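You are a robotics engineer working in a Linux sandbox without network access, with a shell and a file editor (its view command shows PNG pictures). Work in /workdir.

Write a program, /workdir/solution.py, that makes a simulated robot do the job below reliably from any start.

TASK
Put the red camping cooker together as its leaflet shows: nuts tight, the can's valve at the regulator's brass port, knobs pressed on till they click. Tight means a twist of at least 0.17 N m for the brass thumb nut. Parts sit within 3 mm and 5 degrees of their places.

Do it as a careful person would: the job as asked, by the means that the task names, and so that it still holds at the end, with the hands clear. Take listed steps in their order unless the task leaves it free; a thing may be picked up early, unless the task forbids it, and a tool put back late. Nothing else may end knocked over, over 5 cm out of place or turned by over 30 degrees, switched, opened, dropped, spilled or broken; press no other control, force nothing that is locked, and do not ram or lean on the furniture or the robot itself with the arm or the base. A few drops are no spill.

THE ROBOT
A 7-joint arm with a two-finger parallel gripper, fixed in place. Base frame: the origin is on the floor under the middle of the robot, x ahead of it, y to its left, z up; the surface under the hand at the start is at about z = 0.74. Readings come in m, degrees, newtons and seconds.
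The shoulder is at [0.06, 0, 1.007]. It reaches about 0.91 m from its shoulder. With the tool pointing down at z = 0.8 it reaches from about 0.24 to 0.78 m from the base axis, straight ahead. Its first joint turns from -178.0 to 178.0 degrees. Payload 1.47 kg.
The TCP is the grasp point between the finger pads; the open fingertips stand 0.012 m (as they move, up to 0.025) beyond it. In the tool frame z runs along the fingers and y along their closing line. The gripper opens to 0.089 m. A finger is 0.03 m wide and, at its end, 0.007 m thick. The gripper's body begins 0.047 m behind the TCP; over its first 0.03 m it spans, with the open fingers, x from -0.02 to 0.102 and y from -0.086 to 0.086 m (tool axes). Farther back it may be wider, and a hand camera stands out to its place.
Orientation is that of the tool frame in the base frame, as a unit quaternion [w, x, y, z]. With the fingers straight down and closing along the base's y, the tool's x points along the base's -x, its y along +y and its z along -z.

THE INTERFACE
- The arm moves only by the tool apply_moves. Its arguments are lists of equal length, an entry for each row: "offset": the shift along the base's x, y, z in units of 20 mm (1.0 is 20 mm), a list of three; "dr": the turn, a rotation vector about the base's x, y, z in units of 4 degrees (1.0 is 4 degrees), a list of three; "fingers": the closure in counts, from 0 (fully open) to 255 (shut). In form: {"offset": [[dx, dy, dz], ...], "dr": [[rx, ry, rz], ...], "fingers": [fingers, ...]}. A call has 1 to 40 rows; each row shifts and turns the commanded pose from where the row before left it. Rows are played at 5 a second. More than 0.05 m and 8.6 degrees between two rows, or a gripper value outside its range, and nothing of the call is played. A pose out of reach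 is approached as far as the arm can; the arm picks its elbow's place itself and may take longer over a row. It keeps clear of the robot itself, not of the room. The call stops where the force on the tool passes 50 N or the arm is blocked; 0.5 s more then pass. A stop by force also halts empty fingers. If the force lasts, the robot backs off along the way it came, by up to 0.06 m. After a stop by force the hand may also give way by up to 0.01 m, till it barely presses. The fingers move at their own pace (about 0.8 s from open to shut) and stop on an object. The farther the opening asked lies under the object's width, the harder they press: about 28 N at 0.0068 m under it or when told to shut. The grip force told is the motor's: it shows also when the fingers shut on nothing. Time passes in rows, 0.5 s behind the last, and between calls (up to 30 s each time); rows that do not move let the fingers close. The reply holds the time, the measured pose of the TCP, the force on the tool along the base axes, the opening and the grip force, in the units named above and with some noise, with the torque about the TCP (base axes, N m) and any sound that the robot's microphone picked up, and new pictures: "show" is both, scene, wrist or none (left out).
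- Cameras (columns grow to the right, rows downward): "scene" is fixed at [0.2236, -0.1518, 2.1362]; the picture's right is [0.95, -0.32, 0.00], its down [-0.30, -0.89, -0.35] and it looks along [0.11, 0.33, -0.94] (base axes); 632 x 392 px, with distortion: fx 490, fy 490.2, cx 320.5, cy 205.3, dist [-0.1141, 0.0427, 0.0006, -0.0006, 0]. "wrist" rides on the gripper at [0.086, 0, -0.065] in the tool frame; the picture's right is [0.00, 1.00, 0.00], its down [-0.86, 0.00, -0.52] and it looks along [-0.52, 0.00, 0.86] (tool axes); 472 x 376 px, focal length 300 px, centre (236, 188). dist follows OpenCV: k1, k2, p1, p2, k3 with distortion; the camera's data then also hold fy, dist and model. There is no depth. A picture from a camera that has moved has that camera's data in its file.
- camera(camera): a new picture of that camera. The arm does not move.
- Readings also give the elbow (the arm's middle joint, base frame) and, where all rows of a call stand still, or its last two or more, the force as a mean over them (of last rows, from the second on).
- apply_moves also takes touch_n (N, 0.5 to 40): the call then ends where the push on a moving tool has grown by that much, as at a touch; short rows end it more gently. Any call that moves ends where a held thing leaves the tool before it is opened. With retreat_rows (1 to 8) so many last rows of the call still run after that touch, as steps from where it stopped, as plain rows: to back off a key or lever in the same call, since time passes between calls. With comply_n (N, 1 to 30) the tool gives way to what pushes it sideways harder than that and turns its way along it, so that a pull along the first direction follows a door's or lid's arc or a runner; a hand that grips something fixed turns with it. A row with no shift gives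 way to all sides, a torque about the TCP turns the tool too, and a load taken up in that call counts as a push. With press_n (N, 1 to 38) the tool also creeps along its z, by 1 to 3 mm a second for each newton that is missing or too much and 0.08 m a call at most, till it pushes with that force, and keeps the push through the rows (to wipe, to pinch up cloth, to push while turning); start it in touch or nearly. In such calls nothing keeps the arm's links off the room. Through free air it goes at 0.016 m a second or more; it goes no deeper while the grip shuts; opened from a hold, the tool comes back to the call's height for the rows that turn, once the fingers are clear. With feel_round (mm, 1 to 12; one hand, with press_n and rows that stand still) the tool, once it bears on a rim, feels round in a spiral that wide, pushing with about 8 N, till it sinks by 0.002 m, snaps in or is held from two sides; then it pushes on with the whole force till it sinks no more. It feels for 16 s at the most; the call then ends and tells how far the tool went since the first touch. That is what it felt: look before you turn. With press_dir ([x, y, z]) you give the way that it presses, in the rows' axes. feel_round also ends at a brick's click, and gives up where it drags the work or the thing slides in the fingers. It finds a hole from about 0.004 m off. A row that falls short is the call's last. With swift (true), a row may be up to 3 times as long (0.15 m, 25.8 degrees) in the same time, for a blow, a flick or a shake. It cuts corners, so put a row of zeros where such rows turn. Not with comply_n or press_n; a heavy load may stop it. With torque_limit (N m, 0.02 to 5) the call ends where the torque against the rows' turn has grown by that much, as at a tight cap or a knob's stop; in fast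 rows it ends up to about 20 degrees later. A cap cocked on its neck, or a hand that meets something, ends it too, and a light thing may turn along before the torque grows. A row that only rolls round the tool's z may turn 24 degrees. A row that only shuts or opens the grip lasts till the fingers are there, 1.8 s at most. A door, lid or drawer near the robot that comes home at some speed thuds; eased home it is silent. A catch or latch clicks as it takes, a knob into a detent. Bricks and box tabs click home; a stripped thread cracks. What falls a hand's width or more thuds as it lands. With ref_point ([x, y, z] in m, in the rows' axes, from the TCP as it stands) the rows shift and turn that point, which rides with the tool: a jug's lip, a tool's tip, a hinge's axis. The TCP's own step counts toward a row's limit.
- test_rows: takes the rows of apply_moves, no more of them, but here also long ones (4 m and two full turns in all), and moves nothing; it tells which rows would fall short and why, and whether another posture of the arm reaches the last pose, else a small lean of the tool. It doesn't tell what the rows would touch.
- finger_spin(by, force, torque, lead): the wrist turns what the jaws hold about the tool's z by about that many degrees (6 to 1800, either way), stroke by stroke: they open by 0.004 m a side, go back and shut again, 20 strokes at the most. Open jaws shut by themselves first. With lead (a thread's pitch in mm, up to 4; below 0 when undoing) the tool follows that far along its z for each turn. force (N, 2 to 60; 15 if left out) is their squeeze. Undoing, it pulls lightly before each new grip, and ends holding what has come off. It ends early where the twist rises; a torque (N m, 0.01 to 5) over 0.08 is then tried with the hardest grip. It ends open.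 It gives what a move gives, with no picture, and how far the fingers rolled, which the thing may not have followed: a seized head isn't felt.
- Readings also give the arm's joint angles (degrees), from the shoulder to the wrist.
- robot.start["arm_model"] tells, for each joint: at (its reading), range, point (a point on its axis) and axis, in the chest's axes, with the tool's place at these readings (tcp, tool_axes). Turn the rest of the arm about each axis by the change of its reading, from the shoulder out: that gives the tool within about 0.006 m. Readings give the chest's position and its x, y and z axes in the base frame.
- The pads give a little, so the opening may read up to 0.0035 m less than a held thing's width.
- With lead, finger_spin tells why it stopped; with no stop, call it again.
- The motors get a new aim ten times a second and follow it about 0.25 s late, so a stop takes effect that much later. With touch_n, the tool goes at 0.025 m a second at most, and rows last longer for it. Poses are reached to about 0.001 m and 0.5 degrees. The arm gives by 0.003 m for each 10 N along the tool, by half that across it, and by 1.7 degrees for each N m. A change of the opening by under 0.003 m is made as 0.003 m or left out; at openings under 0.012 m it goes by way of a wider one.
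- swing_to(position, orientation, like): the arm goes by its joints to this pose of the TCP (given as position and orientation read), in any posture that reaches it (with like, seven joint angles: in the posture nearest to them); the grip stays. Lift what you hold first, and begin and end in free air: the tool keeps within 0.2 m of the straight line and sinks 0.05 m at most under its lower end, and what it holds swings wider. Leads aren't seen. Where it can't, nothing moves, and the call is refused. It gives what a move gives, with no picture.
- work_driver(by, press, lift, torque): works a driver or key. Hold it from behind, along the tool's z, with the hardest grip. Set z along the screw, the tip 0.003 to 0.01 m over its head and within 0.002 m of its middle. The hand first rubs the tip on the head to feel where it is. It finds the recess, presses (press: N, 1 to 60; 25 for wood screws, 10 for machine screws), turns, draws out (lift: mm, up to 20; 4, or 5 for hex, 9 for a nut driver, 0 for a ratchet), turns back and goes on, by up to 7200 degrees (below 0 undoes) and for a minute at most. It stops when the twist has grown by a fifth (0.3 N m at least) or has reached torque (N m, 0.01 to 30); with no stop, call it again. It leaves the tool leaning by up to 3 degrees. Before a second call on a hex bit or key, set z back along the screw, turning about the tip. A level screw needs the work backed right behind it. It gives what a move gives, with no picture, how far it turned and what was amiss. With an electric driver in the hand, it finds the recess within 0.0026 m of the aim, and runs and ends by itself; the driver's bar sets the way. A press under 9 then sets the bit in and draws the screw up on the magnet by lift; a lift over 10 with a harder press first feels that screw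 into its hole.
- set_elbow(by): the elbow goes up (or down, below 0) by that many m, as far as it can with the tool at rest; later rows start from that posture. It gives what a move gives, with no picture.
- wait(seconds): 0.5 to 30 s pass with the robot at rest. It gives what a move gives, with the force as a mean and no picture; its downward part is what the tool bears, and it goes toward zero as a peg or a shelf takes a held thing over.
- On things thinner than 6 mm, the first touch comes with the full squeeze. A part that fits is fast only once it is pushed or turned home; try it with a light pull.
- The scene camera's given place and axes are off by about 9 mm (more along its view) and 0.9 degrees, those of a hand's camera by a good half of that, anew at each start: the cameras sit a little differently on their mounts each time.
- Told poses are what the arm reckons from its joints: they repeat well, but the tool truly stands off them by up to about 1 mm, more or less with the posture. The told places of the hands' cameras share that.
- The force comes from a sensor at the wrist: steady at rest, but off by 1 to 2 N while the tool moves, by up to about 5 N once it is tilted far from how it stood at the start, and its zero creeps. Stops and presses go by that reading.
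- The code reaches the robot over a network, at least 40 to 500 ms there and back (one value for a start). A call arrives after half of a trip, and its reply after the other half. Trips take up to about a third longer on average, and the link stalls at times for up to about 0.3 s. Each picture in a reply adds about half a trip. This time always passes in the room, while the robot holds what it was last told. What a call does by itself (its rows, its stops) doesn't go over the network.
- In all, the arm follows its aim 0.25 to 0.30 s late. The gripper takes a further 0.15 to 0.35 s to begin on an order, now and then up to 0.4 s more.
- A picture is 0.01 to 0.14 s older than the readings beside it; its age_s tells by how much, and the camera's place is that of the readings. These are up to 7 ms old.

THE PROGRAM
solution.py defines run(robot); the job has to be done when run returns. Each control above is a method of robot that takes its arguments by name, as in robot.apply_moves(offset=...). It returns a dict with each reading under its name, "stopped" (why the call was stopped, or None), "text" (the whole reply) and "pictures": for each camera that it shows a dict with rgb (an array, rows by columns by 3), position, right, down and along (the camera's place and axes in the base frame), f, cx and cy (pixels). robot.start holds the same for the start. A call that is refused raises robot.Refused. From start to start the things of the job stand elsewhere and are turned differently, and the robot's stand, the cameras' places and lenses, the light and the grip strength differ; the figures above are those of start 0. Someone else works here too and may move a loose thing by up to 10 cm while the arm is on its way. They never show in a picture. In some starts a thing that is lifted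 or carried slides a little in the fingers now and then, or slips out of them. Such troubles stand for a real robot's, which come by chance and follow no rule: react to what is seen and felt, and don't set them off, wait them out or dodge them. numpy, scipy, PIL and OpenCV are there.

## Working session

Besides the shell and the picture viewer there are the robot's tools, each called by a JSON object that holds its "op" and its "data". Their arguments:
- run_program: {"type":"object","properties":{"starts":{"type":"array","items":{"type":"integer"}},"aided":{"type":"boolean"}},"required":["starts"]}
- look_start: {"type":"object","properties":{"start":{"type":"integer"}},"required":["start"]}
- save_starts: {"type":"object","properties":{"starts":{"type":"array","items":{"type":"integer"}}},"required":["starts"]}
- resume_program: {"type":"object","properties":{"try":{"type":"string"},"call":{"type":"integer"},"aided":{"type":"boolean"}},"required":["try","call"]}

Start 0 reads:
t: 0.0
position: [0.409, 0.2884, 1.0804]
orientation: [0.0, 0.0, 1.0, 0.0]
wrist_force: [0.0, 0.0, 0.0]
wrist_torque: [0.0, 0.0, 0.0]
finger_gap: 0.0887
grip_force: 0.1
joint angles: [39.4, -5.1, 0.1, 103.9, 0.0, 81.2, -140.5]
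elbow: [0.0799, 0.0169, 1.3028]
chest position: [-0.0, -0.0, 1.0071]
chest axes: [[1.0, 0.0004, 0.0], [-0.0004, 1.0, 0.0], [0.0, 0.0, 1.0]]
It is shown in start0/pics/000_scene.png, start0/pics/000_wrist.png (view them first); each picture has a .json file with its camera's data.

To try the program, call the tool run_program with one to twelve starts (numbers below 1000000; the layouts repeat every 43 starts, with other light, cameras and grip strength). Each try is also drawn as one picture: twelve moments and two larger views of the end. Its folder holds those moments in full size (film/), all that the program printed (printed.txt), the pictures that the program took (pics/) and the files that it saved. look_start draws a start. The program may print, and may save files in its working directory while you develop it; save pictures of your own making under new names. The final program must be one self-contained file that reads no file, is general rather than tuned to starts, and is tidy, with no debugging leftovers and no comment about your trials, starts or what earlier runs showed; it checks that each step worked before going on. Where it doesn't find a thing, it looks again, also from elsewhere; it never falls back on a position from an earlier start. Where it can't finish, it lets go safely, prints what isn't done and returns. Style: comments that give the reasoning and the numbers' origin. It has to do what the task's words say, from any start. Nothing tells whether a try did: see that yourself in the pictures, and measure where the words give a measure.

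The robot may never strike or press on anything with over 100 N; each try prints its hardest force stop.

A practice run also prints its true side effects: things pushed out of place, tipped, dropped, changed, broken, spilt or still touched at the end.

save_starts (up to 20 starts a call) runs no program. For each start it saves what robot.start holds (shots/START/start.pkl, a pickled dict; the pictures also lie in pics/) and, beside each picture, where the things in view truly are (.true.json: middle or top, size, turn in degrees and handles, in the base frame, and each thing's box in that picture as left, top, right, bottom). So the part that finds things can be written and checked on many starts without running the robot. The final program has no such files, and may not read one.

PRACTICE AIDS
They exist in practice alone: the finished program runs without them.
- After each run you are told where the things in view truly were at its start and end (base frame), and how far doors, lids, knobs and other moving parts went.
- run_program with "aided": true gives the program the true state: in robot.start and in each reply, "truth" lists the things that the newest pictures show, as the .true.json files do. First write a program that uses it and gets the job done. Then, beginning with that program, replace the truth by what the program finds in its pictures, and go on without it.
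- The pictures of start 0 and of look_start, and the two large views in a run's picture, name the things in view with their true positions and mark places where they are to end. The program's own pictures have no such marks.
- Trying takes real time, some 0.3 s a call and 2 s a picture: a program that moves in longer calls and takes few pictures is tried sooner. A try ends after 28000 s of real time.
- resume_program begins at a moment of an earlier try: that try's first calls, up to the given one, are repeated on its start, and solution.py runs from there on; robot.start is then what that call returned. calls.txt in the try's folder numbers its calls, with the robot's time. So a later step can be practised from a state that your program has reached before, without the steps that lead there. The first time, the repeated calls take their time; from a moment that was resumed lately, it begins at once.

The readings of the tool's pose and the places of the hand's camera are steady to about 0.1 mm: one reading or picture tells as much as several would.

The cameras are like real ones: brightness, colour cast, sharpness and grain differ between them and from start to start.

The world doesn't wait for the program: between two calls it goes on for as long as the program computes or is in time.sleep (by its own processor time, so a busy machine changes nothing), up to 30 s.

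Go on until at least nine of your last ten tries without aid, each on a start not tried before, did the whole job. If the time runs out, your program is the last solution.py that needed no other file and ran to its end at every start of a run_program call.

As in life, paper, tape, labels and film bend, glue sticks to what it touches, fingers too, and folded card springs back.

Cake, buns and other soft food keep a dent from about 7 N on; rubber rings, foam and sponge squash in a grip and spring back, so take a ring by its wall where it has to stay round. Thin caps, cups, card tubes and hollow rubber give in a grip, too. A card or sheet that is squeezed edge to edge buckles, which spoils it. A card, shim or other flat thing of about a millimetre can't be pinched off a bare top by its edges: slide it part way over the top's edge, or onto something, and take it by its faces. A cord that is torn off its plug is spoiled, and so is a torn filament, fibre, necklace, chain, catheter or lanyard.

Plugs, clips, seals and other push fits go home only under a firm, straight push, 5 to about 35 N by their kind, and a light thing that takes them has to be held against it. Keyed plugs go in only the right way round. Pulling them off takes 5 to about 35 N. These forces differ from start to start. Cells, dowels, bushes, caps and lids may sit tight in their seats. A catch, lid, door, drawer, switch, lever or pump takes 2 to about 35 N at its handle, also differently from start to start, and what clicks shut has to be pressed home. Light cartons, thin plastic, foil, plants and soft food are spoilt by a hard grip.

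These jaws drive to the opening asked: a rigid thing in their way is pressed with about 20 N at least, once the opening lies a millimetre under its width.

```bash
cd /workdir; ls -laR . | head -50; cat start0/pics/*.json; nproc; free -g; python3 -c "import cv2, scipy, numpy; print(cv2.__version__, scipy.__version__, numpy.__version__)"
```

```text
.:
total 16
drwxr-xr-x  4 agent agent 4096 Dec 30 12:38 .
drwxr-xr-x 22 root  root  4096 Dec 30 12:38 ..
drwxr-xr-x  2 agent agent 4096 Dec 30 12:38 pics
drwxr-xr-x  3 agent agent 4096 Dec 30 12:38 start0

./pics:
total 8
drwxr-xr-x 2 agent agent 4096 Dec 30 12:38 .
drwxr-xr-x 4 agent agent 4096 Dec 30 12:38 ..

./start0:
total 12
drwxr-xr-x 3 agent agent 4096 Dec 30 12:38 .
drwxr-xr-x 4 agent agent 4096 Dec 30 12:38 ..
drwxr-xr-x 2 agent agent 4096 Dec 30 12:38 pics

./start0/pics:
total 656
drwxr-xr-x 2 agent agent   4096 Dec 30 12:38 .
drwxr-xr-x 3 agent agent   4096 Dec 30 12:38 ..
-rw-r--r-- 1 agent agent    278 Jan  1  1970 000_scene.json
-rw-r--r-- 1 agent agent 382217 Jan  1  1970 000_scene.png
-rw-r--r-- 1 agent agent    196 Jan  1  1970 000_wrist.json
-rw-r--r-- 1 agent agent 266985 Jan  1  1970 000_wrist.png
{"position": [0.2236, -0.1518, 2.1362], "right": [0.9485, -0.3166, 0.0], "down": [-0.2971, -0.8901, -0.3455], "along": [0.1094, 0.3277, -0.9384], "f": 490.0, "cx": 320.5, "cy": 205.3, "fy": 490.2, "dist": [-0.1141, 0.0427, 0.0006, -0.0006, 0], "model": "radial", "age_s": 0.082}{"position": [0.3225, 0.2876, 1.1455], "right": [-0.0008, 1.0, -0.0004], "down": [0.8562, 0.0008, 0.5167], "along": [0.5167, 0.0001, -0.8562], "f": 299.5, "cx": 236.0, "cy": 188.0, "age_s": 0.093}2
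               total        used        free      shared  buff/cache   available
Mem:               3           0           3           0           0           3
Swap:              0           0           0
4.12.0 1.16.1 2.3.5
```

View /workdir/start0/pics/000_scene.png

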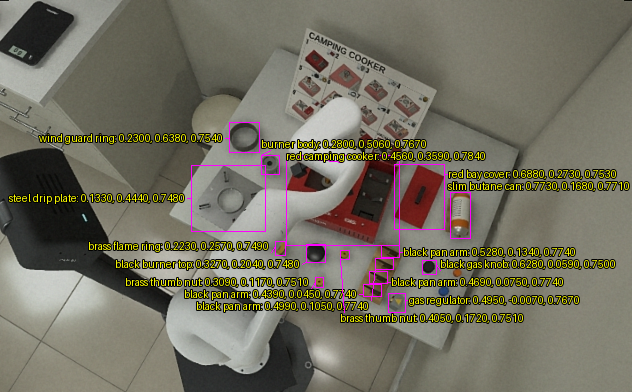

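View /workdir/start0/pics/000_wrist.png

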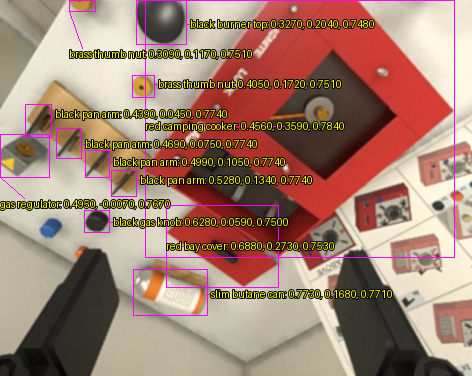

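{"op": "save_starts", "data": {"starts": [0,1,2,3,4,5,6,7,8,9,10,11,12,13,14,15,16,17,18,19]}}

```text
shots/0: start.pkl, pics/000_scene.true.json, pics/000_wrist.true.json
shots/1: start.pkl, pics/000_scene.true.json, pics/000_wrist.true.json
shots/2: start.pkl, pics/000_scene.true.json, pics/000_wrist.true.json
shots/3: start.pkl, pics/000_scene.true.json, pics/000_wrist.true.json
shots/4: start.pkl, pics/000_scene.true.json, pics/000_wrist.true.json
shots/5: start.pkl, pics/000_scene.true.json, pics/000_wrist.true.json
shots/6: start.pkl, pics/000_scene.true.json, pics/000_wrist.true.json
shots/7: start.pkl, pics/000_scene.true.json, pics/000_wrist.true.json
shots/8: start.pkl, pics/000_scene.true.json, pics/000_wrist.true.json
shots/9: start.pkl, pics/000_scene.true.json, pics/000_wrist.true.json
shots/10: start.pkl, pics/000_scene.true.json, pics/000_wrist.true.json
shots/11: start.pkl, pics/000_scene.true.json, pics/000_wrist.true.json
shots/12: start.pkl, pics/000_scene.true.json, pics/000_wrist.true.json
shots/13: start.pkl, pics/000_scene.true.json, pics/000_wrist.true.json
shots/14: start.pkl, pics/000_scene.true.json, pics/000_wrist.true.json
shots/15: start.pkl, pics/000_scene.true.json, pics/000_wrist.true.json
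shots/16: start.pkl, pics/000_scene.true.json, pics/000_wrist.true.json
shots/17: start.pkl, pics/000_scene.true.json, pics/000_wrist.true.json
shots/18: start.pkl, pics/000_scene.true.json, pics/000_wrist.true.json
shots/19: start.pkl, pics/000_scene.true.json, pics/000_wrist.true.json
```

{"op": "look_start", "data": {"start": 1}}

```text
t: 0.0
position: [0.2822, 0.445, 1.0674]
orientation: [0.0, 0.001, 1.0, 0.0]
wrist_force: [0.0, 0.0, 0.0]
wrist_torque: [0.0, 0.0, 0.0]
finger_gap: 0.0888
grip_force: 0.0
joint angles: [63.3, 3.6, 0.1, 96.2, 0.0, 80.2, -116.5]
elbow: [0.0919, 0.0629, 1.2959]
chest position: [-0.0001, -0.0, 1.007]
chest axes: [[1.0, 0.0004, 0.0], [-0.0004, 1.0, 0.0], [0.0, 0.0, 1.0]]
pictures: runs/002_start1/pics/000_scene.png, runs/002_start1/pics/000_wrist.png
```

```bash
cd /workdir; ls shots/0 shots/0/pics; python3 -c "
import json
for c in ['scene','wrist']:
    d=json.load(open(f'shots/0/pics/000_{c}.true.json'))
    print(type(d))
    if isinstance(d,list):
        for t in d: print(t)
    else:
        for k,v in d.items():
            if isinstance(v,list):
                for t in v: print(k,t)
            else: print(k,v)
import pickle
s=pickle.load(open('shots/0/start.pkl','rb'))
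for k,v in s.items():
    if k!='pictures': print(k,v)
    else:
        for c,p in v.items(): print(c,{a:(b if a!='rgb' else b.shape) for a,b in p.items()})
"; python3 -c "import matplotlib; print(matplotlib.__version__)"; python3 -m pip list 2>/dev/null; which gcc g++ cc
```

```text
shots/0:
pics
start.pkl

shots/0/pics:
000_scene.json
000_scene.png
000_scene.true.json
000_wrist.json
000_wrist.png
000_wrist.true.json
<class 'dict'>
time_s 0.0
things {'name': 'red camping cooker', 'centre': [0.456, 0.359, 0.784], 'size': [0.29, 0.236, 0.089], 'yaw': -39.0, 'tilt': 0, 'foot_top_z': [0.74, 0.829], 'box': [286, 155, 399, 245]}
things {'name': 'burner body', 'centre': [0.28, 0.506, 0.767], 'size': [0.054, 0.054, 0.054], 'yaw': 65.0, 'tilt': 0, 'foot_top_z': [0.74, 0.794], 'box': [261, 155, 279, 174]}
things {'name': 'brass flame ring', 'centre': [0.223, 0.257, 0.749], 'size': [0.052, 0.052, 0.019], 'yaw': -50.0, 'tilt': 0, 'foot_top_z': [0.74, 0.759], 'box': [275, 241, 285, 255]}
things {'name': 'black burner top', 'centre': [0.327, 0.204, 0.748], 'size': [0.056, 0.056, 0.017], 'yaw': -70.0, 'tilt': 0, 'foot_top_z': [0.74, 0.757], 'box': [306, 244, 325, 262]}
things {'name': 'steel drip plate', 'centre': [0.133, 0.444, 0.748], 'size': [0.176, 0.176, 0.017], 'yaw': 130.0, 'tilt': 0, 'foot_top_z': [0.74, 0.757], 'box': [191, 165, 265, 231]}
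things {'name': 'wind guard ring', 'centre': [0.23, 0.638, 0.754], 'size': [0.092, 0.092, 0.028], 'yaw': -142.0, 'tilt': 0, 'foot_top_z': [0.74, 0.768], 'box': [229, 122, 259, 152]}
things {'name': 'black pan arm', 'centre': [0.439, 0.045, 0.774], 'size': [0.055, 0.004, 0.044], 'yaw': -45.0, 'tilt': 0, 'foot_top_z': [0.752, 0.796], 'box': [363, 284, 381, 296]}
things {'name': 'black pan arm', 'centre': [0.469, 0.075, 0.774], 'size': [0.055, 0.004, 0.044], 'yaw': -45.0, 'tilt': 0, 'foot_top_z': [0.752, 0.796], 'box': [369, 271, 387, 283]}
things {'name': 'black pan arm', 'centre': [0.499, 0.105, 0.774], 'size': [0.055, 0.004, 0.044], 'yaw': -45.0, 'tilt': 0, 'foot_top_z': [0.752, 0.796], 'box': [375, 258, 393, 269]}
things {'name': 'black pan arm', 'centre': [0.528, 0.134, 0.774], 'size': [0.055, 0.004, 0.044], 'yaw': -45.0, 'tilt': 0, 'foot_top_z': [0.752, 0.796], 'box': [381, 245, 399, 257]}
things {'name': 'gas regulator', 'centre': [0.495, -0.007, 0.767], 'size': [0.036, 0.03, 0.054], 'yaw': 40.0, 'tilt': 0, 'foot_top_z': [0.74, 0.794], 'box': [388, 293, 405, 312]}
things {'name': 'slim butane can', 'centre': [0.773, 0.168, 0.771], 'size': [0.05, 0.05, 0.137], 'yaw': -28.0, 'tilt': 90, 'foot_top_z': [0.746, 0.796], 'box': [450, 192, 470, 238]}
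things {'name': 'red bay cover', 'centre': [0.688, 0.273, 0.753], 'size': [0.09, 0.194, 0.026], 'yaw': -45.0, 'tilt': 0, 'foot_top_z': [0.74, 0.766], 'box': [394, 164, 444, 229]}
things {'name': 'brass thumb nut', 'centre': [0.309, 0.117, 0.751], 'size': [0.025, 0.024, 0.022], 'yaw': -146.0, 'tilt': 0, 'foot_top_z': [0.74, 0.762], 'box': [315, 277, 323, 287]}
things {'name': 'brass thumb nut', 'centre': [0.405, 0.172, 0.751], 'size': [0.025, 0.024, 0.022], 'yaw': -85.0, 'tilt': 0, 'foot_top_z': [0.74, 0.762], 'box': [340, 250, 349, 259]}
things {'name': 'black gas knob', 'centre': [0.628, 0.059, 0.75], 'size': [0.034, 0.034, 0.02], 'yaw': -30.0, 'tilt': 0, 'foot_top_z': [0.74, 0.76], 'box': [422, 260, 436, 274]}
<class 'dict'>
time_s 0.0
things {'name': 'red camping cooker', 'centre': [0.456, 0.359, 0.784], 'size': [0.29, 0.236, 0.089], 'yaw': -39.0, 'tilt': 0, 'foot_top_z': [0.74, 0.829], 'box': [145, 0, 454, 257]}
things {'name': 'burner body', 'centre': [0.28, 0.506, 0.767], 'size': [0.054, 0.054, 0.054], 'yaw': 65.0, 'tilt': 0, 'foot_top_z': [0.74, 0.794]}
things {'name': 'brass flame ring', 'centre': [0.223, 0.257, 0.749], 'size': [0.052, 0.052, 0.019], 'yaw': -50.0, 'tilt': 0, 'foot_top_z': [0.74, 0.759]}
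things {'name': 'black burner top', 'centre': [0.327, 0.204, 0.748], 'size': [0.056, 0.056, 0.017], 'yaw': -70.0, 'tilt': 0, 'foot_top_z': [0.74, 0.757], 'box': [136, 0, 186, 44]}
things {'name': 'steel drip plate', 'centre': [0.133, 0.444, 0.748], 'size': [0.176, 0.176, 0.017], 'yaw': 130.0, 'tilt': 0, 'foot_top_z': [0.74, 0.757]}
things {'name': 'wind guard ring', 'centre': [0.23, 0.638, 0.754], 'size': [0.092, 0.092, 0.028], 'yaw': -142.0, 'tilt': 0, 'foot_top_z': [0.74, 0.768]}
things {'name': 'black pan arm', 'centre': [0.439, 0.045, 0.774], 'size': [0.055, 0.004, 0.044], 'yaw': -45.0, 'tilt': 0, 'foot_top_z': [0.752, 0.796], 'box': [25, 104, 51, 137]}
things {'name': 'black pan arm', 'centre': [0.469, 0.075, 0.774], 'size': [0.055, 0.004, 0.044], 'yaw': -45.0, 'tilt': 0, 'foot_top_z': [0.752, 0.796], 'box': [56, 128, 81, 158]}
things {'name': 'black pan arm', 'centre': [0.499, 0.105, 0.774], 'size': [0.055, 0.004, 0.044], 'yaw': -45.0, 'tilt': 0, 'foot_top_z': [0.752, 0.796], 'box': [85, 150, 109, 177]}
things {'name': 'black pan arm', 'centre': [0.528, 0.134, 0.774], 'size': [0.055, 0.004, 0.044], 'yaw': -45.0, 'tilt': 0, 'foot_top_z': [0.752, 0.796], 'box': [111, 170, 136, 196]}
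things {'name': 'gas regulator', 'centre': [0.495, -0.007, 0.767], 'size': [0.036, 0.03, 0.054], 'yaw': 40.0, 'tilt': 0, 'foot_top_z': [0.74, 0.794], 'box': [0, 134, 49, 177]}
things {'name': 'slim butane can', 'centre': [0.773, 0.168, 0.771], 'size': [0.05, 0.05, 0.137], 'yaw': -28.0, 'tilt': 90, 'foot_top_z': [0.746, 0.796], 'box': [133, 269, 207, 315]}
things {'name': 'red bay cover', 'centre': [0.688, 0.273, 0.753], 'size': [0.09, 0.194, 0.026], 'yaw': -45.0, 'tilt': 0, 'foot_top_z': [0.74, 0.766], 'box': [166, 205, 278, 287]}
things {'name': 'brass thumb nut', 'centre': [0.309, 0.117, 0.751], 'size': [0.025, 0.024, 0.022], 'yaw': -146.0, 'tilt': 0, 'foot_top_z': [0.74, 0.762], 'box': [69, 0, 95, 11]}
things {'name': 'brass thumb nut', 'centre': [0.405, 0.172, 0.751], 'size': [0.025, 0.024, 0.022], 'yaw': -85.0, 'tilt': 0, 'foot_top_z': [0.74, 0.762], 'box': [132, 75, 154, 97]}
things {'name': 'black gas knob', 'centre': [0.628, 0.059, 0.75], 'size': [0.034, 0.034, 0.02], 'yaw': -30.0, 'tilt': 0, 'foot_top_z': [0.74, 0.76], 'box': [84, 210, 109, 232]}
stopped None
text t: 0.0
position: [0.409, 0.2884, 1.0804]
orientation: [0.0, 0.0, 1.0, 0.0]
wrist_force: [0.0, 0.0, 0.0]
wrist_torque: [0.0, 0.0, 0.0]
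finger_gap: 0.0887
grip_force: 0.1
joint angles: [39.4, -5.1, 0.1, 103.9, 0.0, 81.2, -140.5]
elbow: [0.0799, 0.0169, 1.3028]
chest position: [-0.0, -0.0, 1.0071]
chest axes: [[1.0, 0.0004, 0.0], [-0.0004, 1.0, 0.0], [0.0, 0.0, 1.0]]
t 0.0
position [0.409, 0.2884, 1.0804]
orientation [0.0, 0.0, 1.0, 0.0]
wrist_force [0.0, 0.0, 0.0]
wrist_torque [0.0, 0.0, 0.0]
finger_gap 0.0887
grip_force 0.1
joint angles [39.4, -5.1, 0.1, 103.9, 0.0, 81.2, -140.5]
elbow [0.0799, 0.0169, 1.3028]
chest position [-0.0, -0.0, 1.0071]
chest axes [[1.0, 0.0004, 0.0], [-0.0004, 1.0, 0.0], [0.0, 0.0, 1.0]]
scene {'position': array([ 0.2236, -0.1518,  2.1362]), 'right': array([ 0.9485, -0.3166,  0.    ]), 'down': array([-0.2971, -0.8901, -0.3455]), 'along': array([ 0.1094,  0.3277, -0.9384]), 'f': 490.0, 'cx': 320.5, 'cy': 205.3, 'fy': 490.2, 'dist': array([-0.1141,  0.0427,  0.0006, -0.0006,  0.    ]), 'model': 'radial', 'age_s': 0.082, 'rgb': (392, 632, 3)}
wrist {'position': array([0.3225, 0.2876, 1.1455]), 'right': array([-8.e-04,  1.e+00, -4.e-04]), 'down': array([8.562e-01, 8.000e-04, 5.167e-01]), 'along': array([ 5.167e-01,  1.000e-04, -8.562e-01]), 'f': 299.5, 'cx': 236.0, 'cy': 188.0, 'age_s': 0.093, 'rgb': (376, 472, 3)}
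arm_model {'at': [39.4, -5.08, 0.12, 103.92, 0.02, 81.18, -140.5], 'range': [[-175.0, 175.0], [-116.0, 118.0], [-175.0, 175.0], [-3.0, 181.0], [-175.0, 175.0], [-95.0, 178.0], [-175.0, 175.0]], 'point': [[0.06, 0.0, 0.0], [0.06, 0.0, 0.0], [0.04, -0.0165, 0.2919], [0.0803, 0.0168, 0.2965], [0.3506, 0.2398, 0.3204], [0.3506, 0.2398, 0.3204], [0.4092, 0.2881, 0.2234]], 'axis': [[0.0, 0.0, 1.0], [-0.6347, 0.7727, 0.0], [-0.0684, -0.0562, 0.9961], [-0.6364, 0.7714, -0.0002], [0.7622, 0.6288, -0.1537], [-0.6363, 0.7714, 0.0001], [-0.0003, -0.0002, -1.0]], 'slides': [False, False, False, False, False, False, False], 'tcp': [0.4091, 0.2881, 0.0736], 'tool_axes': [[-1.0, -0.0004, 0.0003], [-0.0004, 1.0, -0.0002], [-0.0003, -0.0002, -1.0]]}Traceback (most recent call last):
  File "<string>", line 1, in <module>
    import matplotlib; print(matplotlib.__version__)
    ^^^^^^^^^^^^^^^^^
ModuleNotFoundError: No module named 'matplotlib'
which: no gcc in (/usr/local/sbin:/usr/local/bin:/usr/sbin:/usr/bin:/sbin:/bin)
which: no g++ in (/usr/local/sbin:/usr/local/bin:/usr/sbin:/usr/bin:/sbin:/bin)
which: no cc in (/usr/local/sbin:/usr/local/bin:/usr/sbin:/usr/bin:/sbin:/bin)
```

View /workdir/runs/002_start1/pics/000_scene.png

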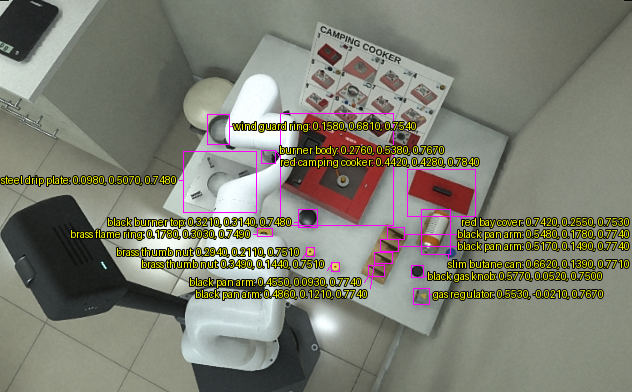

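```bash
cd /workdir; mkdir -p v tools; cat > tools/sheet.py <<'E'
import sys,cv2,numpy as np
def sheet(files,out,cols=3,scale=1,crop=None):
    ims=[]
    for f in files:
        im=cv2.imread(f)
        if crop: im=im[crop[1]:crop[3],crop[0]:crop[2]]
        im=cv2.resize(im,None,fx=scale,fy=scale,interpolation=cv2.INTER_CUBIC if scale>1 else cv2.INTER_AREA)
        cv2.putText(im,f[-28:],(3,12),0,0.4,(0,255,255),1)
        ims.append(im)
    h=max(i.shape[0] for i in ims);w=max(i.shape[1] for i in ims)
    rows=(len(ims)+cols-1)//cols
    S=np.zeros((rows*h,cols*w,3),np.uint8)
    for k,i in enumerate(ims): S[k//cols*h:k//cols*h+i.shape[0],k%cols*w:k%cols*w+i.shape[1]]=i
    cv2.imwrite(out,S)
if __name__=='__main__':
    out,cols,scale=sys.argv[1],int(sys.argv[2]),float(sys.argv[3])
    crop=None;fs=sys.argv[4:]
    if ',' in fs[0]: crop=list(map(int,fs[0].split(',')));fs=fs[1:]
    sheet(fs,out,cols,scale,crop)
E
python3 tools/sheet.py v/a.png 3 1.3 140,0,540,360 shots/{0,2,3,4,5,6,7,8,9}/pics/000_scene.png
python3 tools/sheet.py v/b.png 1 7 280,20,460,160 shots/1/pics/000_scene.png
```

```text
(no output)
```

View /workdir/v/a.png

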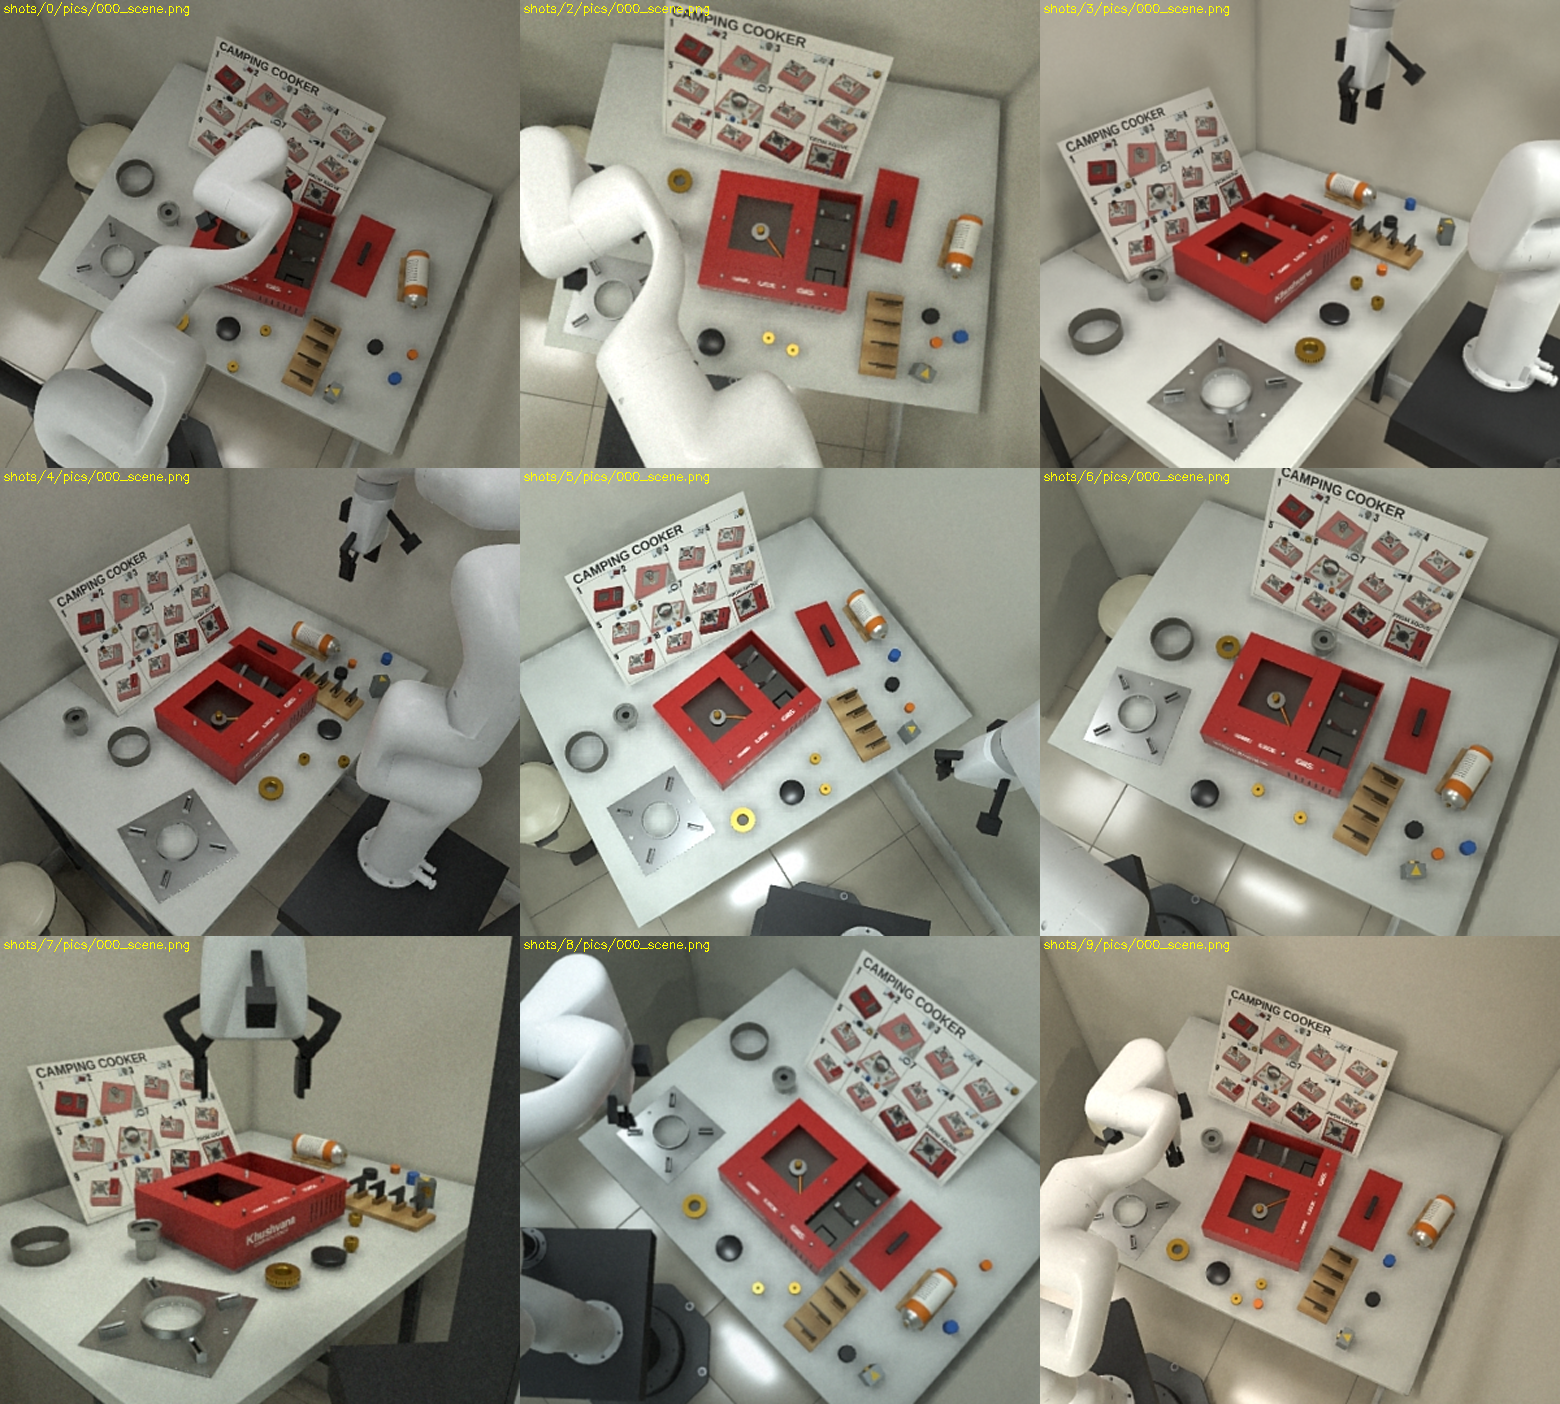

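{"op": "save_starts", "data": {"starts": [20,21,22,23,24,25,26,27,28,29,30,31,32,33,34,35,36,37,38,39]}}

```text
shots/20: start.pkl, pics/000_scene.true.json, pics/000_wrist.true.json
shots/21: start.pkl, pics/000_scene.true.json, pics/000_wrist.true.json
shots/22: start.pkl, pics/000_scene.true.json, pics/000_wrist.true.json
shots/23: start.pkl, pics/000_scene.true.json, pics/000_wrist.true.json
shots/24: start.pkl, pics/000_scene.true.json, pics/000_wrist.true.json
shots/25: start.pkl, pics/000_scene.true.json, pics/000_wrist.true.json
shots/26: start.pkl, pics/000_scene.true.json, pics/000_wrist.true.json
shots/27: start.pkl, pics/000_scene.true.json, pics/000_wrist.true.json
shots/28: start.pkl, pics/000_scene.true.json, pics/000_wrist.true.json
shots/29: start.pkl, pics/000_scene.true.json, pics/000_wrist.true.json
shots/30: start.pkl, pics/000_scene.true.json, pics/000_wrist.true.json
shots/31: start.pkl, pics/000_scene.true.json, pics/000_wrist.true.json
shots/32: start.pkl, pics/000_scene.true.json, pics/000_wrist.true.json
shots/33: start.pkl, pics/000_scene.true.json, pics/000_wrist.true.json
shots/34: start.pkl, pics/000_scene.true.json, pics/000_wrist.true.json
shots/35: start.pkl, pics/000_scene.true.json, pics/000_wrist.true.json
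shots/36: start.pkl, pics/000_scene.true.json, pics/000_wrist.true.json
shots/37: start.pkl, pics/000_scene.true.json, pics/000_wrist.true.json
shots/38: start.pkl, pics/000_scene.true.json, pics/000_wrist.true.json
shots/39: start.pkl, pics/000_scene.true.json, pics/000_wrist.true.json
```

{"op": "save_starts", "data": {"starts": [40,41,42,43,44,45]}}

```text
shots/40: start.pkl, pics/000_scene.true.json, pics/000_wrist.true.json
shots/41: start.pkl, pics/000_scene.true.json, pics/000_wrist.true.json
shots/42: start.pkl, pics/000_scene.true.json, pics/000_wrist.true.json
shots/43: start.pkl, pics/000_scene.true.json, pics/000_wrist.true.json
shots/44: start.pkl, pics/000_scene.true.json, pics/000_wrist.true.json
shots/45: start.pkl, pics/000_scene.true.json, pics/000_wrist.true.json
```

```bash
cd /workdir; cat > tools/tab.py <<'E'
import json,pickle,numpy as np
for s in range(46):
    d=json.load(open(f'shots/{s}/pics/000_scene.true.json'))['things']
    st=pickle.load(open(f'shots/{s}/start.pkl','rb'))
    c=[t for t in d if 'cooker' in t['name']][0]
    arms=[t for t in d if 'pan arm' in t['name']]
    sc=st['pictures']['scene']
    print(s,len(d),'ck',c['centre'],c['yaw'],c['foot_top_z'][0],'rack',arms[0]['yaw'] if arms else None,'tcp',np.round(st['position'],2),'cam',np.round(sc['position'],2),sc['rgb'].shape[:2],round(sc['f']),st['pictures']['wrist']['rgb'].shape[:2],st['pictures']['wrist']['f'],st['chest position'])
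E
python3 tools/tab.py; cat shots/*/pics/*.true.json | grep -o '"name": "[^"]*"' | sort | uniq -c
```

```text
0 16 ck [0.456, 0.359, 0.784] -39.0 0.74 rack -45.0 tcp [0.41 0.29 1.08] cam [ 0.22 -0.15  2.14] (392, 632) 490 (376, 472) 299.5 [-0.0, -0.0, 1.0071]
1 16 ck [0.442, 0.428, 0.784] 134.0 0.74 rack -48.0 tcp [0.28 0.44 1.07] cam [ 0.23 -0.03  2.21] (392, 632) 490 (376, 472) 299.5 [-0.0001, -0.0, 1.007]
2 16 ck [0.514, -0.08, 0.784] -92.0 0.74 rack -90.0 tcp [0.42 0.18 1.07] cam [ 0.24 -0.07  1.86] (392, 632) 425 (376, 472) 299.5 [-0.0001, -0.0, 1.0069]
3 16 ck [0.551, 0.024, 0.784] -91.0 0.74 rack -90.0 tcp [ 0.44 -0.13  1.06] cam [0.03 0.71 1.38] (392, 632) 395 (376, 472) 299.5 [0.0, 0.0001, 1.0069]
4 16 ck [0.505, -0.07, 0.784] -90.0 0.74 rack -91.0 tcp [ 0.41 -0.34  1.06] cam [0.05 0.47 1.58] (392, 632) 359 (376, 472) 299.5 [0.0001, -0.0001, 1.007]
5 16 ck [0.518, 0.375, 0.784] -35.0 0.74 rack -50.0 tcp [ 0.39 -0.06  1.05] cam [0.13 0.25 1.81] (392, 632) 381 (376, 472) 299.5 [-0.0001, 0.0001, 1.0071]
6 16 ck [0.548, 0.372, 0.784] -43.0 0.74 rack -48.0 tcp [ 0.39 -0.13  1.06] cam [0.41 0.02 1.8 ] (392, 632) 417 (376, 472) 299.5 [0.0001, 0.0001, 1.007]
7 16 ck [0.528, 0.305, 0.784] -46.0 0.74 rack -47.0 tcp [0.17 0.32 1.06] cam [-0.41  0.36  1.17] (392, 632) 451 (376, 472) 299.5 [-0.0001, -0.0001, 1.0069]
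8 16 ck [0.491, 0.305, 0.784] -46.0 0.74 rack -44.0 tcp [0.18 0.35 1.06] cam [ 0.41 -0.08  1.8 ] (392, 632) 407 (376, 472) 299.5 [-0.0001, -0.0, 1.007]
9 16 ck [0.564, 0.319, 0.784] 48.0 0.74 rack -48.0 tcp [0.37 0.38 1.07] cam [ 0.38 -0.22  2.15] (392, 632) 490 (376, 472) 299.5 [-0.0001, 0.0, 1.0071]
10 16 ck [0.49, 0.0, 0.784] -3.0 0.74 rack -90.0 tcp [ 0.43 -0.31  1.01] cam [0.24 0.16 1.82] (392, 632) 369 (376, 472) 299.5 [0.0001, -0.0, 1.0071]
11 16 ck [0.46, 0.365, 0.784] -45.0 0.74 rack -43.0 tcp [ 0.46 -0.11  1.08] cam [0.13 0.11 1.79] (392, 632) 382 (376, 472) 299.5 [0.0001, 0.0001, 1.007]
12 16 ck [0.551, 0.026, 0.784] -93.0 0.74 rack -89.0 tcp [ 0.46 -0.27  1.1 ] cam [0.24 0.2  1.8 ] (392, 632) 337 (376, 472) 299.5 [0.0001, 0.0002, 1.0069]
13 16 ck [0.524, -0.102, 0.784] -90.0 0.74 rack -91.0 tcp [ 0.25 -0.44  1.03] cam [0.19 0.01 1.83] (392, 632) 361 (376, 472) 299.5 [-0.0, 0.0001, 1.007]
14 16 ck [0.54, 0.377, 0.784] -42.0 0.74 rack -46.0 tcp [0.25 0.32 1.08] cam [0.46 0.04 1.84] (392, 632) 409 (376, 472) 299.5 [0.0001, -0.0, 1.0069]
15 16 ck [0.499, -0.175, 0.784] -91.0 0.74 rack -86.0 tcp [ 0.44 -0.09  1.06] cam [ 0.23 -0.21  1.86] (392, 632) 453 (376, 472) 299.5 [-0.0001, -0.0001, 1.0071]
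16 16 ck [0.501, 0.4, 0.784] -49.0 0.74 rack -45.0 tcp [0.36 0.34 1.11] cam [0.28 0.18 1.84] (392, 632) 445 (376, 472) 299.5 [-0.0002, 0.0001, 1.0069]
17 16 ck [0.528, 0.291, 0.784] -39.0 0.74 rack -43.0 tcp [0.43 0.04 1.08] cam [0.42 0.04 1.82] (392, 632) 426 (376, 472) 299.5 [0.0001, -0.0001, 1.0069]
18 16 ck [0.4, 0.433, 0.784] -143.0 0.74 rack -41.0 tcp [0.43 0.19 1.07] cam [-0.13  0.64  1.65] (392, 632) 383 (376, 472) 299.5 [-0.0001, -0.0001, 1.0069]
19 16 ck [0.439, 0.319, 0.784] -44.0 0.74 rack -42.0 tcp [0.3  0.4  1.04] cam [0.38 0.01 1.83] (392, 632) 373 (376, 472) 299.5 [-0.0, 0.0001, 1.0069]
20 16 ck [0.558, -0.071, 0.784] -177.0 0.74 rack -86.0 tcp [ 0.39 -0.27  1.06] cam [-0.03  0.69  1.84] (392, 632) 490 (376, 472) 299.5 [-0.0001, -0.0, 1.0069]
21 16 ck [0.413, 0.43, 0.784] -146.0 0.74 rack -45.0 tcp [0.39 0.   1.08] cam [0.19 0.23 1.86] (392, 632) 451 (376, 472) 299.5 [-0.0001, 0.0002, 1.007]
22 16 ck [0.522, 0.428, 0.784] -36.0 0.74 rack -45.0 tcp [0.26 0.38 1.08] cam [0.34 0.04 1.8 ] (392, 632) 421 (376, 472) 299.5 [0.0, 0.0001, 1.007]
23 16 ck [0.544, -0.065, 0.784] -90.0 0.74 rack -92.0 tcp [ 0.41 -0.02  1.07] cam [-0.21  0.82  1.57] (392, 632) 490 (376, 472) 299.5 [-0.0001, 0.0001, 1.0069]
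24 16 ck [0.383, 0.42, 0.784] -46.0 0.74 rack -49.0 tcp [0.21 0.33 1.08] cam [0.26 0.21 1.84] (392, 632) 385 (376, 472) 299.5 [-0.0, -0.0001, 1.0069]
25 16 ck [0.526, 0.414, 0.784] -46.0 0.74 rack -45.0 tcp [0.18 0.45 1.11] cam [0.44 0.13 1.82] (392, 632) 383 (376, 472) 299.5 [0.0, -0.0, 1.007]
26 16 ck [0.505, -0.07, 0.784] -90.0 0.74 rack -97.0 tcp [ 0.34 -0.3   1.09] cam [0.23 0.08 1.84] (392, 632) 361 (376, 472) 299.5 [-0.0001, -0.0, 1.0071]
27 16 ck [0.542, -0.072, 0.784] -90.0 0.74 rack -89.0 tcp [0.4  0.07 1.11] cam [ 0.17 -0.3   1.8 ] (392, 632) 392 (376, 472) 299.5 [-0.0, 0.0001, 1.007]
28 16 ck [0.475, 0.382, 0.784] 135.0 0.74 rack -45.0 tcp [0.26 0.33 1.04] cam [0.18 0.01 2.16] (392, 632) 490 (376, 472) 299.5 [0.0001, -0.0001, 1.0069]
29 16 ck [0.475, 0.423, 0.784] -45.0 0.74 rack -40.0 tcp [0.37 0.13 1.1 ] cam [ 0.27 -0.04  2.17] (392, 632) 490 (376, 472) 299.5 [0.0001, 0.0, 1.007]
30 16 ck [0.51, -0.033, 0.784] -91.0 0.74 rack -90.0 tcp [0.48 0.08 1.07] cam [ 0.29 -0.02  1.83] (392, 632) 419 (376, 472) 299.5 [0.0001, 0.0001, 1.007]
31 16 ck [0.502, 0.067, 0.784] -90.0 0.74 rack -90.0 tcp [ 0.46 -0.08  1.02] cam [0.21 0.37 1.78] (392, 632) 364 (376, 472) 299.5 [-0.0001, 0.0002, 1.007]
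32 16 ck [0.488, 0.013, 0.784] -90.0 0.74 rack -81.0 tcp [0.4  0.2  1.06] cam [ 0.24 -0.32  1.79] (392, 632) 410 (376, 472) 299.5 [0.0001, 0.0, 1.007]
33 16 ck [0.552, -0.063, 0.784] -84.0 0.74 rack -86.0 tcp [ 0.31 -0.3   1.1 ] cam [0.16 0.09 1.81] (392, 632) 359 (376, 472) 299.5 [0.0001, -0.0002, 1.0069]
34 16 ck [0.376, 0.396, 0.784] -46.0 0.74 rack -43.0 tcp [0.15 0.44 1.09] cam [0.21 0.19 1.83] (392, 632) 386 (376, 472) 299.5 [0.0, 0.0, 1.0069]
35 16 ck [0.481, 0.464, 0.784] -50.0 0.74 rack -45.0 tcp [0.4  0.22 1.06] cam [0.54 0.08 1.81] (392, 632) 357 (376, 472) 299.5 [0.0001, -0.0001, 1.007]
36 16 ck [0.505, -0.07, 0.784] -90.0 0.74 rack -89.0 tcp [ 0.24 -0.34  1.06] cam [0.24 0.12 1.82] (392, 632) 343 (376, 472) 299.5 [-0.0001, 0.0001, 1.0071]
37 16 ck [0.505, -0.12, 0.784] -90.0 0.74 rack -94.0 tcp [ 0.27 -0.36  1.08] cam [0.26 0.17 1.77] (392, 632) 358 (376, 472) 299.5 [-0.0001, 0.0, 1.007]
38 16 ck [0.499, 0.335, 0.784] -51.0 0.74 rack -45.0 tcp [ 0.39 -0.    1.08] cam [0.44 0.01 1.84] (392, 632) 394 (376, 472) 299.5 [0.0001, 0.0002, 1.007]
39 16 ck [0.371, 0.414, 0.784] -45.0 0.74 rack -43.0 tcp [0.43 0.32 1.06] cam [0.34 0.   1.81] (392, 632) 404 (376, 472) 299.5 [-0.0003, -0.0001, 1.0072]
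40 16 ck [0.459, 0.377, 0.784] -54.0 0.74 rack -48.0 tcp [0.42 0.06 1.04] cam [0.41 0.02 1.85] (392, 632) 371 (376, 472) 299.5 [-0.0, -0.0001, 1.007]
41 16 ck [0.501, 0.364, 0.784] -135.0 0.74 rack -40.0 tcp [0.21 0.39 1.09] cam [0.37 0.14 1.87] (392, 632) 393 (376, 472) 299.5 [-0.0002, -0.0, 1.007]
42 16 ck [0.504, -0.115, 0.784] -98.0 0.74 rack -90.0 tcp [ 0.45 -0.29  1.02] cam [0.29 0.38 1.68] (392, 632) 360 (376, 472) 299.5 [-0.0, 0.0002, 1.0072]
43 16 ck [0.456, 0.359, 0.784] -39.0 0.74 rack -45.0 tcp [0.44 0.06 1.07] cam [-0.33  0.4   1.53] (392, 632) 374 (376, 472) 299.5 [-0.0002, 0.0001, 1.007]
44 16 ck [0.442, 0.428, 0.784] 134.0 0.74 rack -48.0 tcp [ 0.35 -0.07  1.1 ] cam [ 0.41 -0.    1.85] (392, 632) 426 (376, 472) 299.5 [-0.0001, -0.0, 1.007]
45 16 ck [0.514, -0.08, 0.784] -92.0 0.74 rack -90.0 tcp [ 0.28 -0.34  1.1 ] cam [ 0.22 -0.02  1.85] (392, 632) 401 (376, 472) 299.5 [0.0002, 0.0001, 1.0071]
     90 "name": "black burner top"
     92 "name": "black gas knob"
    366 "name": "black pan arm"
      2 "name": "blue lock knob"
     90 "name": "brass flame ring"
    178 "name": "brass thumb nut"
     92 "name": "burner body"
     92 "name": "gas regulator"
     10 "name": "orange spark button"
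     92 "name": "red bay cover"
     92 "name": "red camping cooker"
     92 "name": "slim butane can"
     92 "name": "steel drip plate"
     92 "name": "wind guard ring"
```

```bash
cd /workdir; python3 tools/sheet.py v/a.png 1 2.5 shots/45/pics/000_scene.png; python3 -c "
import json
for t in json.load(open('shots/45/pics/000_scene.true.json'))['things']: print(t)
for s in range(46):
  for c in ['scene','wrist']:
    for t in json.load(open(f'shots/{s}/pics/000_{c}.true.json'))['things']:
      if 'blue' in t['name'] or 'orange' in t['name']: print(s,c,t)
"; cat shots/45/pics/000_scene.json
```

```text
{'name': 'red camping cooker', 'centre': [0.514, -0.08, 0.784], 'size': [0.29, 0.236, 0.089], 'yaw': -92.0, 'tilt': 0, 'foot_top_z': [0.74, 0.829], 'box': [268, 103, 387, 204]}
{'name': 'burner body', 'centre': [0.499, 0.151, 0.767], 'size': [0.054, 0.054, 0.054], 'yaw': -80.0, 'tilt': 0, 'foot_top_z': [0.74, 0.794], 'box': [235, 163, 255, 183]}
{'name': 'brass flame ring', 'centre': [0.62, 0.151, 0.749], 'size': [0.052, 0.052, 0.019], 'yaw': -116.0, 'tilt': 0, 'foot_top_z': [0.74, 0.759], 'box': [232, 127, 251, 145]}
{'name': 'black burner top', 'centre': [0.296, 0.028, 0.748], 'size': [0.056, 0.056, 0.017], 'yaw': -81.0, 'tilt': 0, 'foot_top_z': [0.74, 0.757], 'box': [291, 228, 312, 249]}
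{'name': 'steel drip plate', 'centre': [0.35, 0.24, 0.748], 'size': [0.176, 0.176, 0.017], 'yaw': -93.0, 'tilt': 0, 'foot_top_z': [0.74, 0.757], 'box': [192, 199, 259, 268]}
{'name': 'wind guard ring', 'centre': [0.575, 0.29, 0.754], 'size': [0.092, 0.092, 0.028], 'yaw': 119.0, 'tilt': 0, 'foot_top_z': [0.74, 0.768], 'box': [180, 141, 213, 175]}
{'name': 'black pan arm', 'centre': [0.301, -0.308, 0.774], 'size': [0.055, 0.004, 0.044], 'yaw': -90.0, 'tilt': 0, 'foot_top_z': [0.752, 0.796], 'box': [413, 212, 433, 216]}
{'name': 'black pan arm', 'centre': [0.343, -0.308, 0.774], 'size': [0.055, 0.004, 0.044], 'yaw': -90.0, 'tilt': 0, 'foot_top_z': [0.752, 0.796], 'box': [410, 196, 430, 202]}
{'name': 'black pan arm', 'centre': [0.385, -0.307, 0.774], 'size': [0.055, 0.004, 0.044], 'yaw': -90.0, 'tilt': 0, 'foot_top_z': [0.752, 0.796], 'box': [406, 182, 426, 187]}
{'name': 'black pan arm', 'centre': [0.427, -0.307, 0.774], 'size': [0.055, 0.004, 0.044], 'yaw': -90.0, 'tilt': 0, 'foot_top_z': [0.752, 0.796], 'box': [404, 166, 422, 173]}
{'name': 'gas regulator', 'centre': [0.301, -0.396, 0.767], 'size': [0.036, 0.03, 0.054], 'yaw': -111.0, 'tilt': 0, 'foot_top_z': [0.74, 0.794], 'box': [442, 204, 460, 217]}
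{'name': 'slim butane can', 'centre': [0.563, -0.454, 0.771], 'size': [0.05, 0.05, 0.137], 'yaw': -101.0, 'tilt': 90, 'foot_top_z': [0.746, 0.796], 'box': [441, 92, 461, 141]}
{'name': 'red bay cover', 'centre': [0.618, -0.3, 0.753], 'size': [0.09, 0.194, 0.026], 'yaw': -96.0, 'tilt': 0, 'foot_top_z': [0.74, 0.766], 'box': [376, 80, 412, 144]}
{'name': 'brass thumb nut', 'centre': [0.322, -0.084, 0.751], 'size': [0.025, 0.024, 0.022], 'yaw': 5.0, 'tilt': 0, 'foot_top_z': [0.74, 0.762], 'box': [335, 218, 344, 227]}
{'name': 'brass thumb nut', 'centre': [0.306, -0.135, 0.751], 'size': [0.025, 0.024, 0.022], 'yaw': 73.0, 'tilt': 0, 'foot_top_z': [0.74, 0.762], 'box': [354, 220, 364, 230]}
{'name': 'black gas knob', 'centre': [0.417, -0.407, 0.75], 'size': [0.034, 0.034, 0.02], 'yaw': -88.0, 'tilt': 0, 'foot_top_z': [0.74, 0.76], 'box': [437, 164, 451, 177]}
27 scene {'name': 'orange spark button', 'centre': [0.552, -0.497, 0.748], 'size': [0.022, 0.022, 0.017], 'yaw': 90.0, 'tilt': 0, 'foot_top_z': [0.74, 0.757], 'box': [466, 284, 477, 293]}
27 wrist {'name': 'orange spark button', 'centre': [0.552, -0.497, 0.748], 'size': [0.022, 0.022, 0.017], 'yaw': 90.0, 'tilt': 0, 'foot_top_z': [0.74, 0.757]}
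30 scene {'name': 'orange spark button', 'centre': [0.38, -0.316, 0.748], 'size': [0.022, 0.022, 0.017], 'yaw': 138.0, 'tilt': 0, 'foot_top_z': [0.74, 0.757], 'box': [423, 210, 433, 219]}
30 scene {'name': 'blue lock knob', 'centre': [0.329, -0.446, 0.752], 'size': [0.027, 0.027, 0.024], 'yaw': 67.0, 'tilt': 0, 'foot_top_z': [0.74, 0.764], 'box': [474, 222, 487, 233]}
30 wrist {'name': 'orange spark button', 'centre': [0.38, -0.316, 0.748], 'size': [0.022, 0.022, 0.017], 'yaw': 138.0, 'tilt': 0, 'foot_top_z': [0.74, 0.757]}
30 wrist {'name': 'blue lock knob', 'centre': [0.329, -0.446, 0.752], 'size': [0.027, 0.027, 0.024], 'yaw': 67.0, 'tilt': 0, 'foot_top_z': [0.74, 0.764]}
39 scene {'name': 'orange spark button', 'centre': [0.336, 0.239, 0.748], 'size': [0.022, 0.022, 0.017], 'yaw': -157.0, 'tilt': 0, 'foot_top_z': [0.74, 0.757], 'box': [327, 253, 335, 262]}
39 wrist {'name': 'orange spark button', 'centre': [0.336, 0.239, 0.748], 'size': [0.022, 0.022, 0.017], 'yaw': -157.0, 'tilt': 0, 'foot_top_z': [0.74, 0.757], 'box': [157, 0, 180, 15]}
42 scene {'name': 'orange spark button', 'centre': [0.259, -0.229, 0.748], 'size': [0.022, 0.022, 0.017], 'yaw': 17.0, 'tilt': 0, 'foot_top_z': [0.74, 0.757], 'box': [384, 185, 392, 194]}
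42 wrist {'name': 'orange spark button', 'centre': [0.259, -0.229, 0.748], 'size': [0.022, 0.022, 0.017], 'yaw': 17.0, 'tilt': 0, 'foot_top_z': [0.74, 0.757]}
44 scene {'name': 'orange spark button', 'centre': [0.74, 0.103, 0.748], 'size': [0.022, 0.022, 0.017], 'yaw': -156.0, 'tilt': 0, 'foot_top_z': [0.74, 0.757], 'box': [439, 299, 449, 307]}
44 wrist {'name': 'orange spark button', 'centre': [0.74, 0.103, 0.748], 'size': [0.022, 0.022, 0.017], 'yaw': -156.0, 'tilt': 0, 'foot_top_z': [0.74, 0.757], 'box': [314, 273, 327, 287]}
{"position": [0.2179, -0.0222, 1.8502], "right": [-0.171, -0.9853, 0.0], "down": [-0.9732, 0.1689, -0.1562], "along": [0.1539, -0.0267, -0.9877], "f": 400.8, "cx": 320.5, "cy": 205.3, "fy": 401.0, "dist": [-0.1141, 0.0427, 0.0006, -0.0006, 0], "model": "radial", "age_s": 0.039}
```

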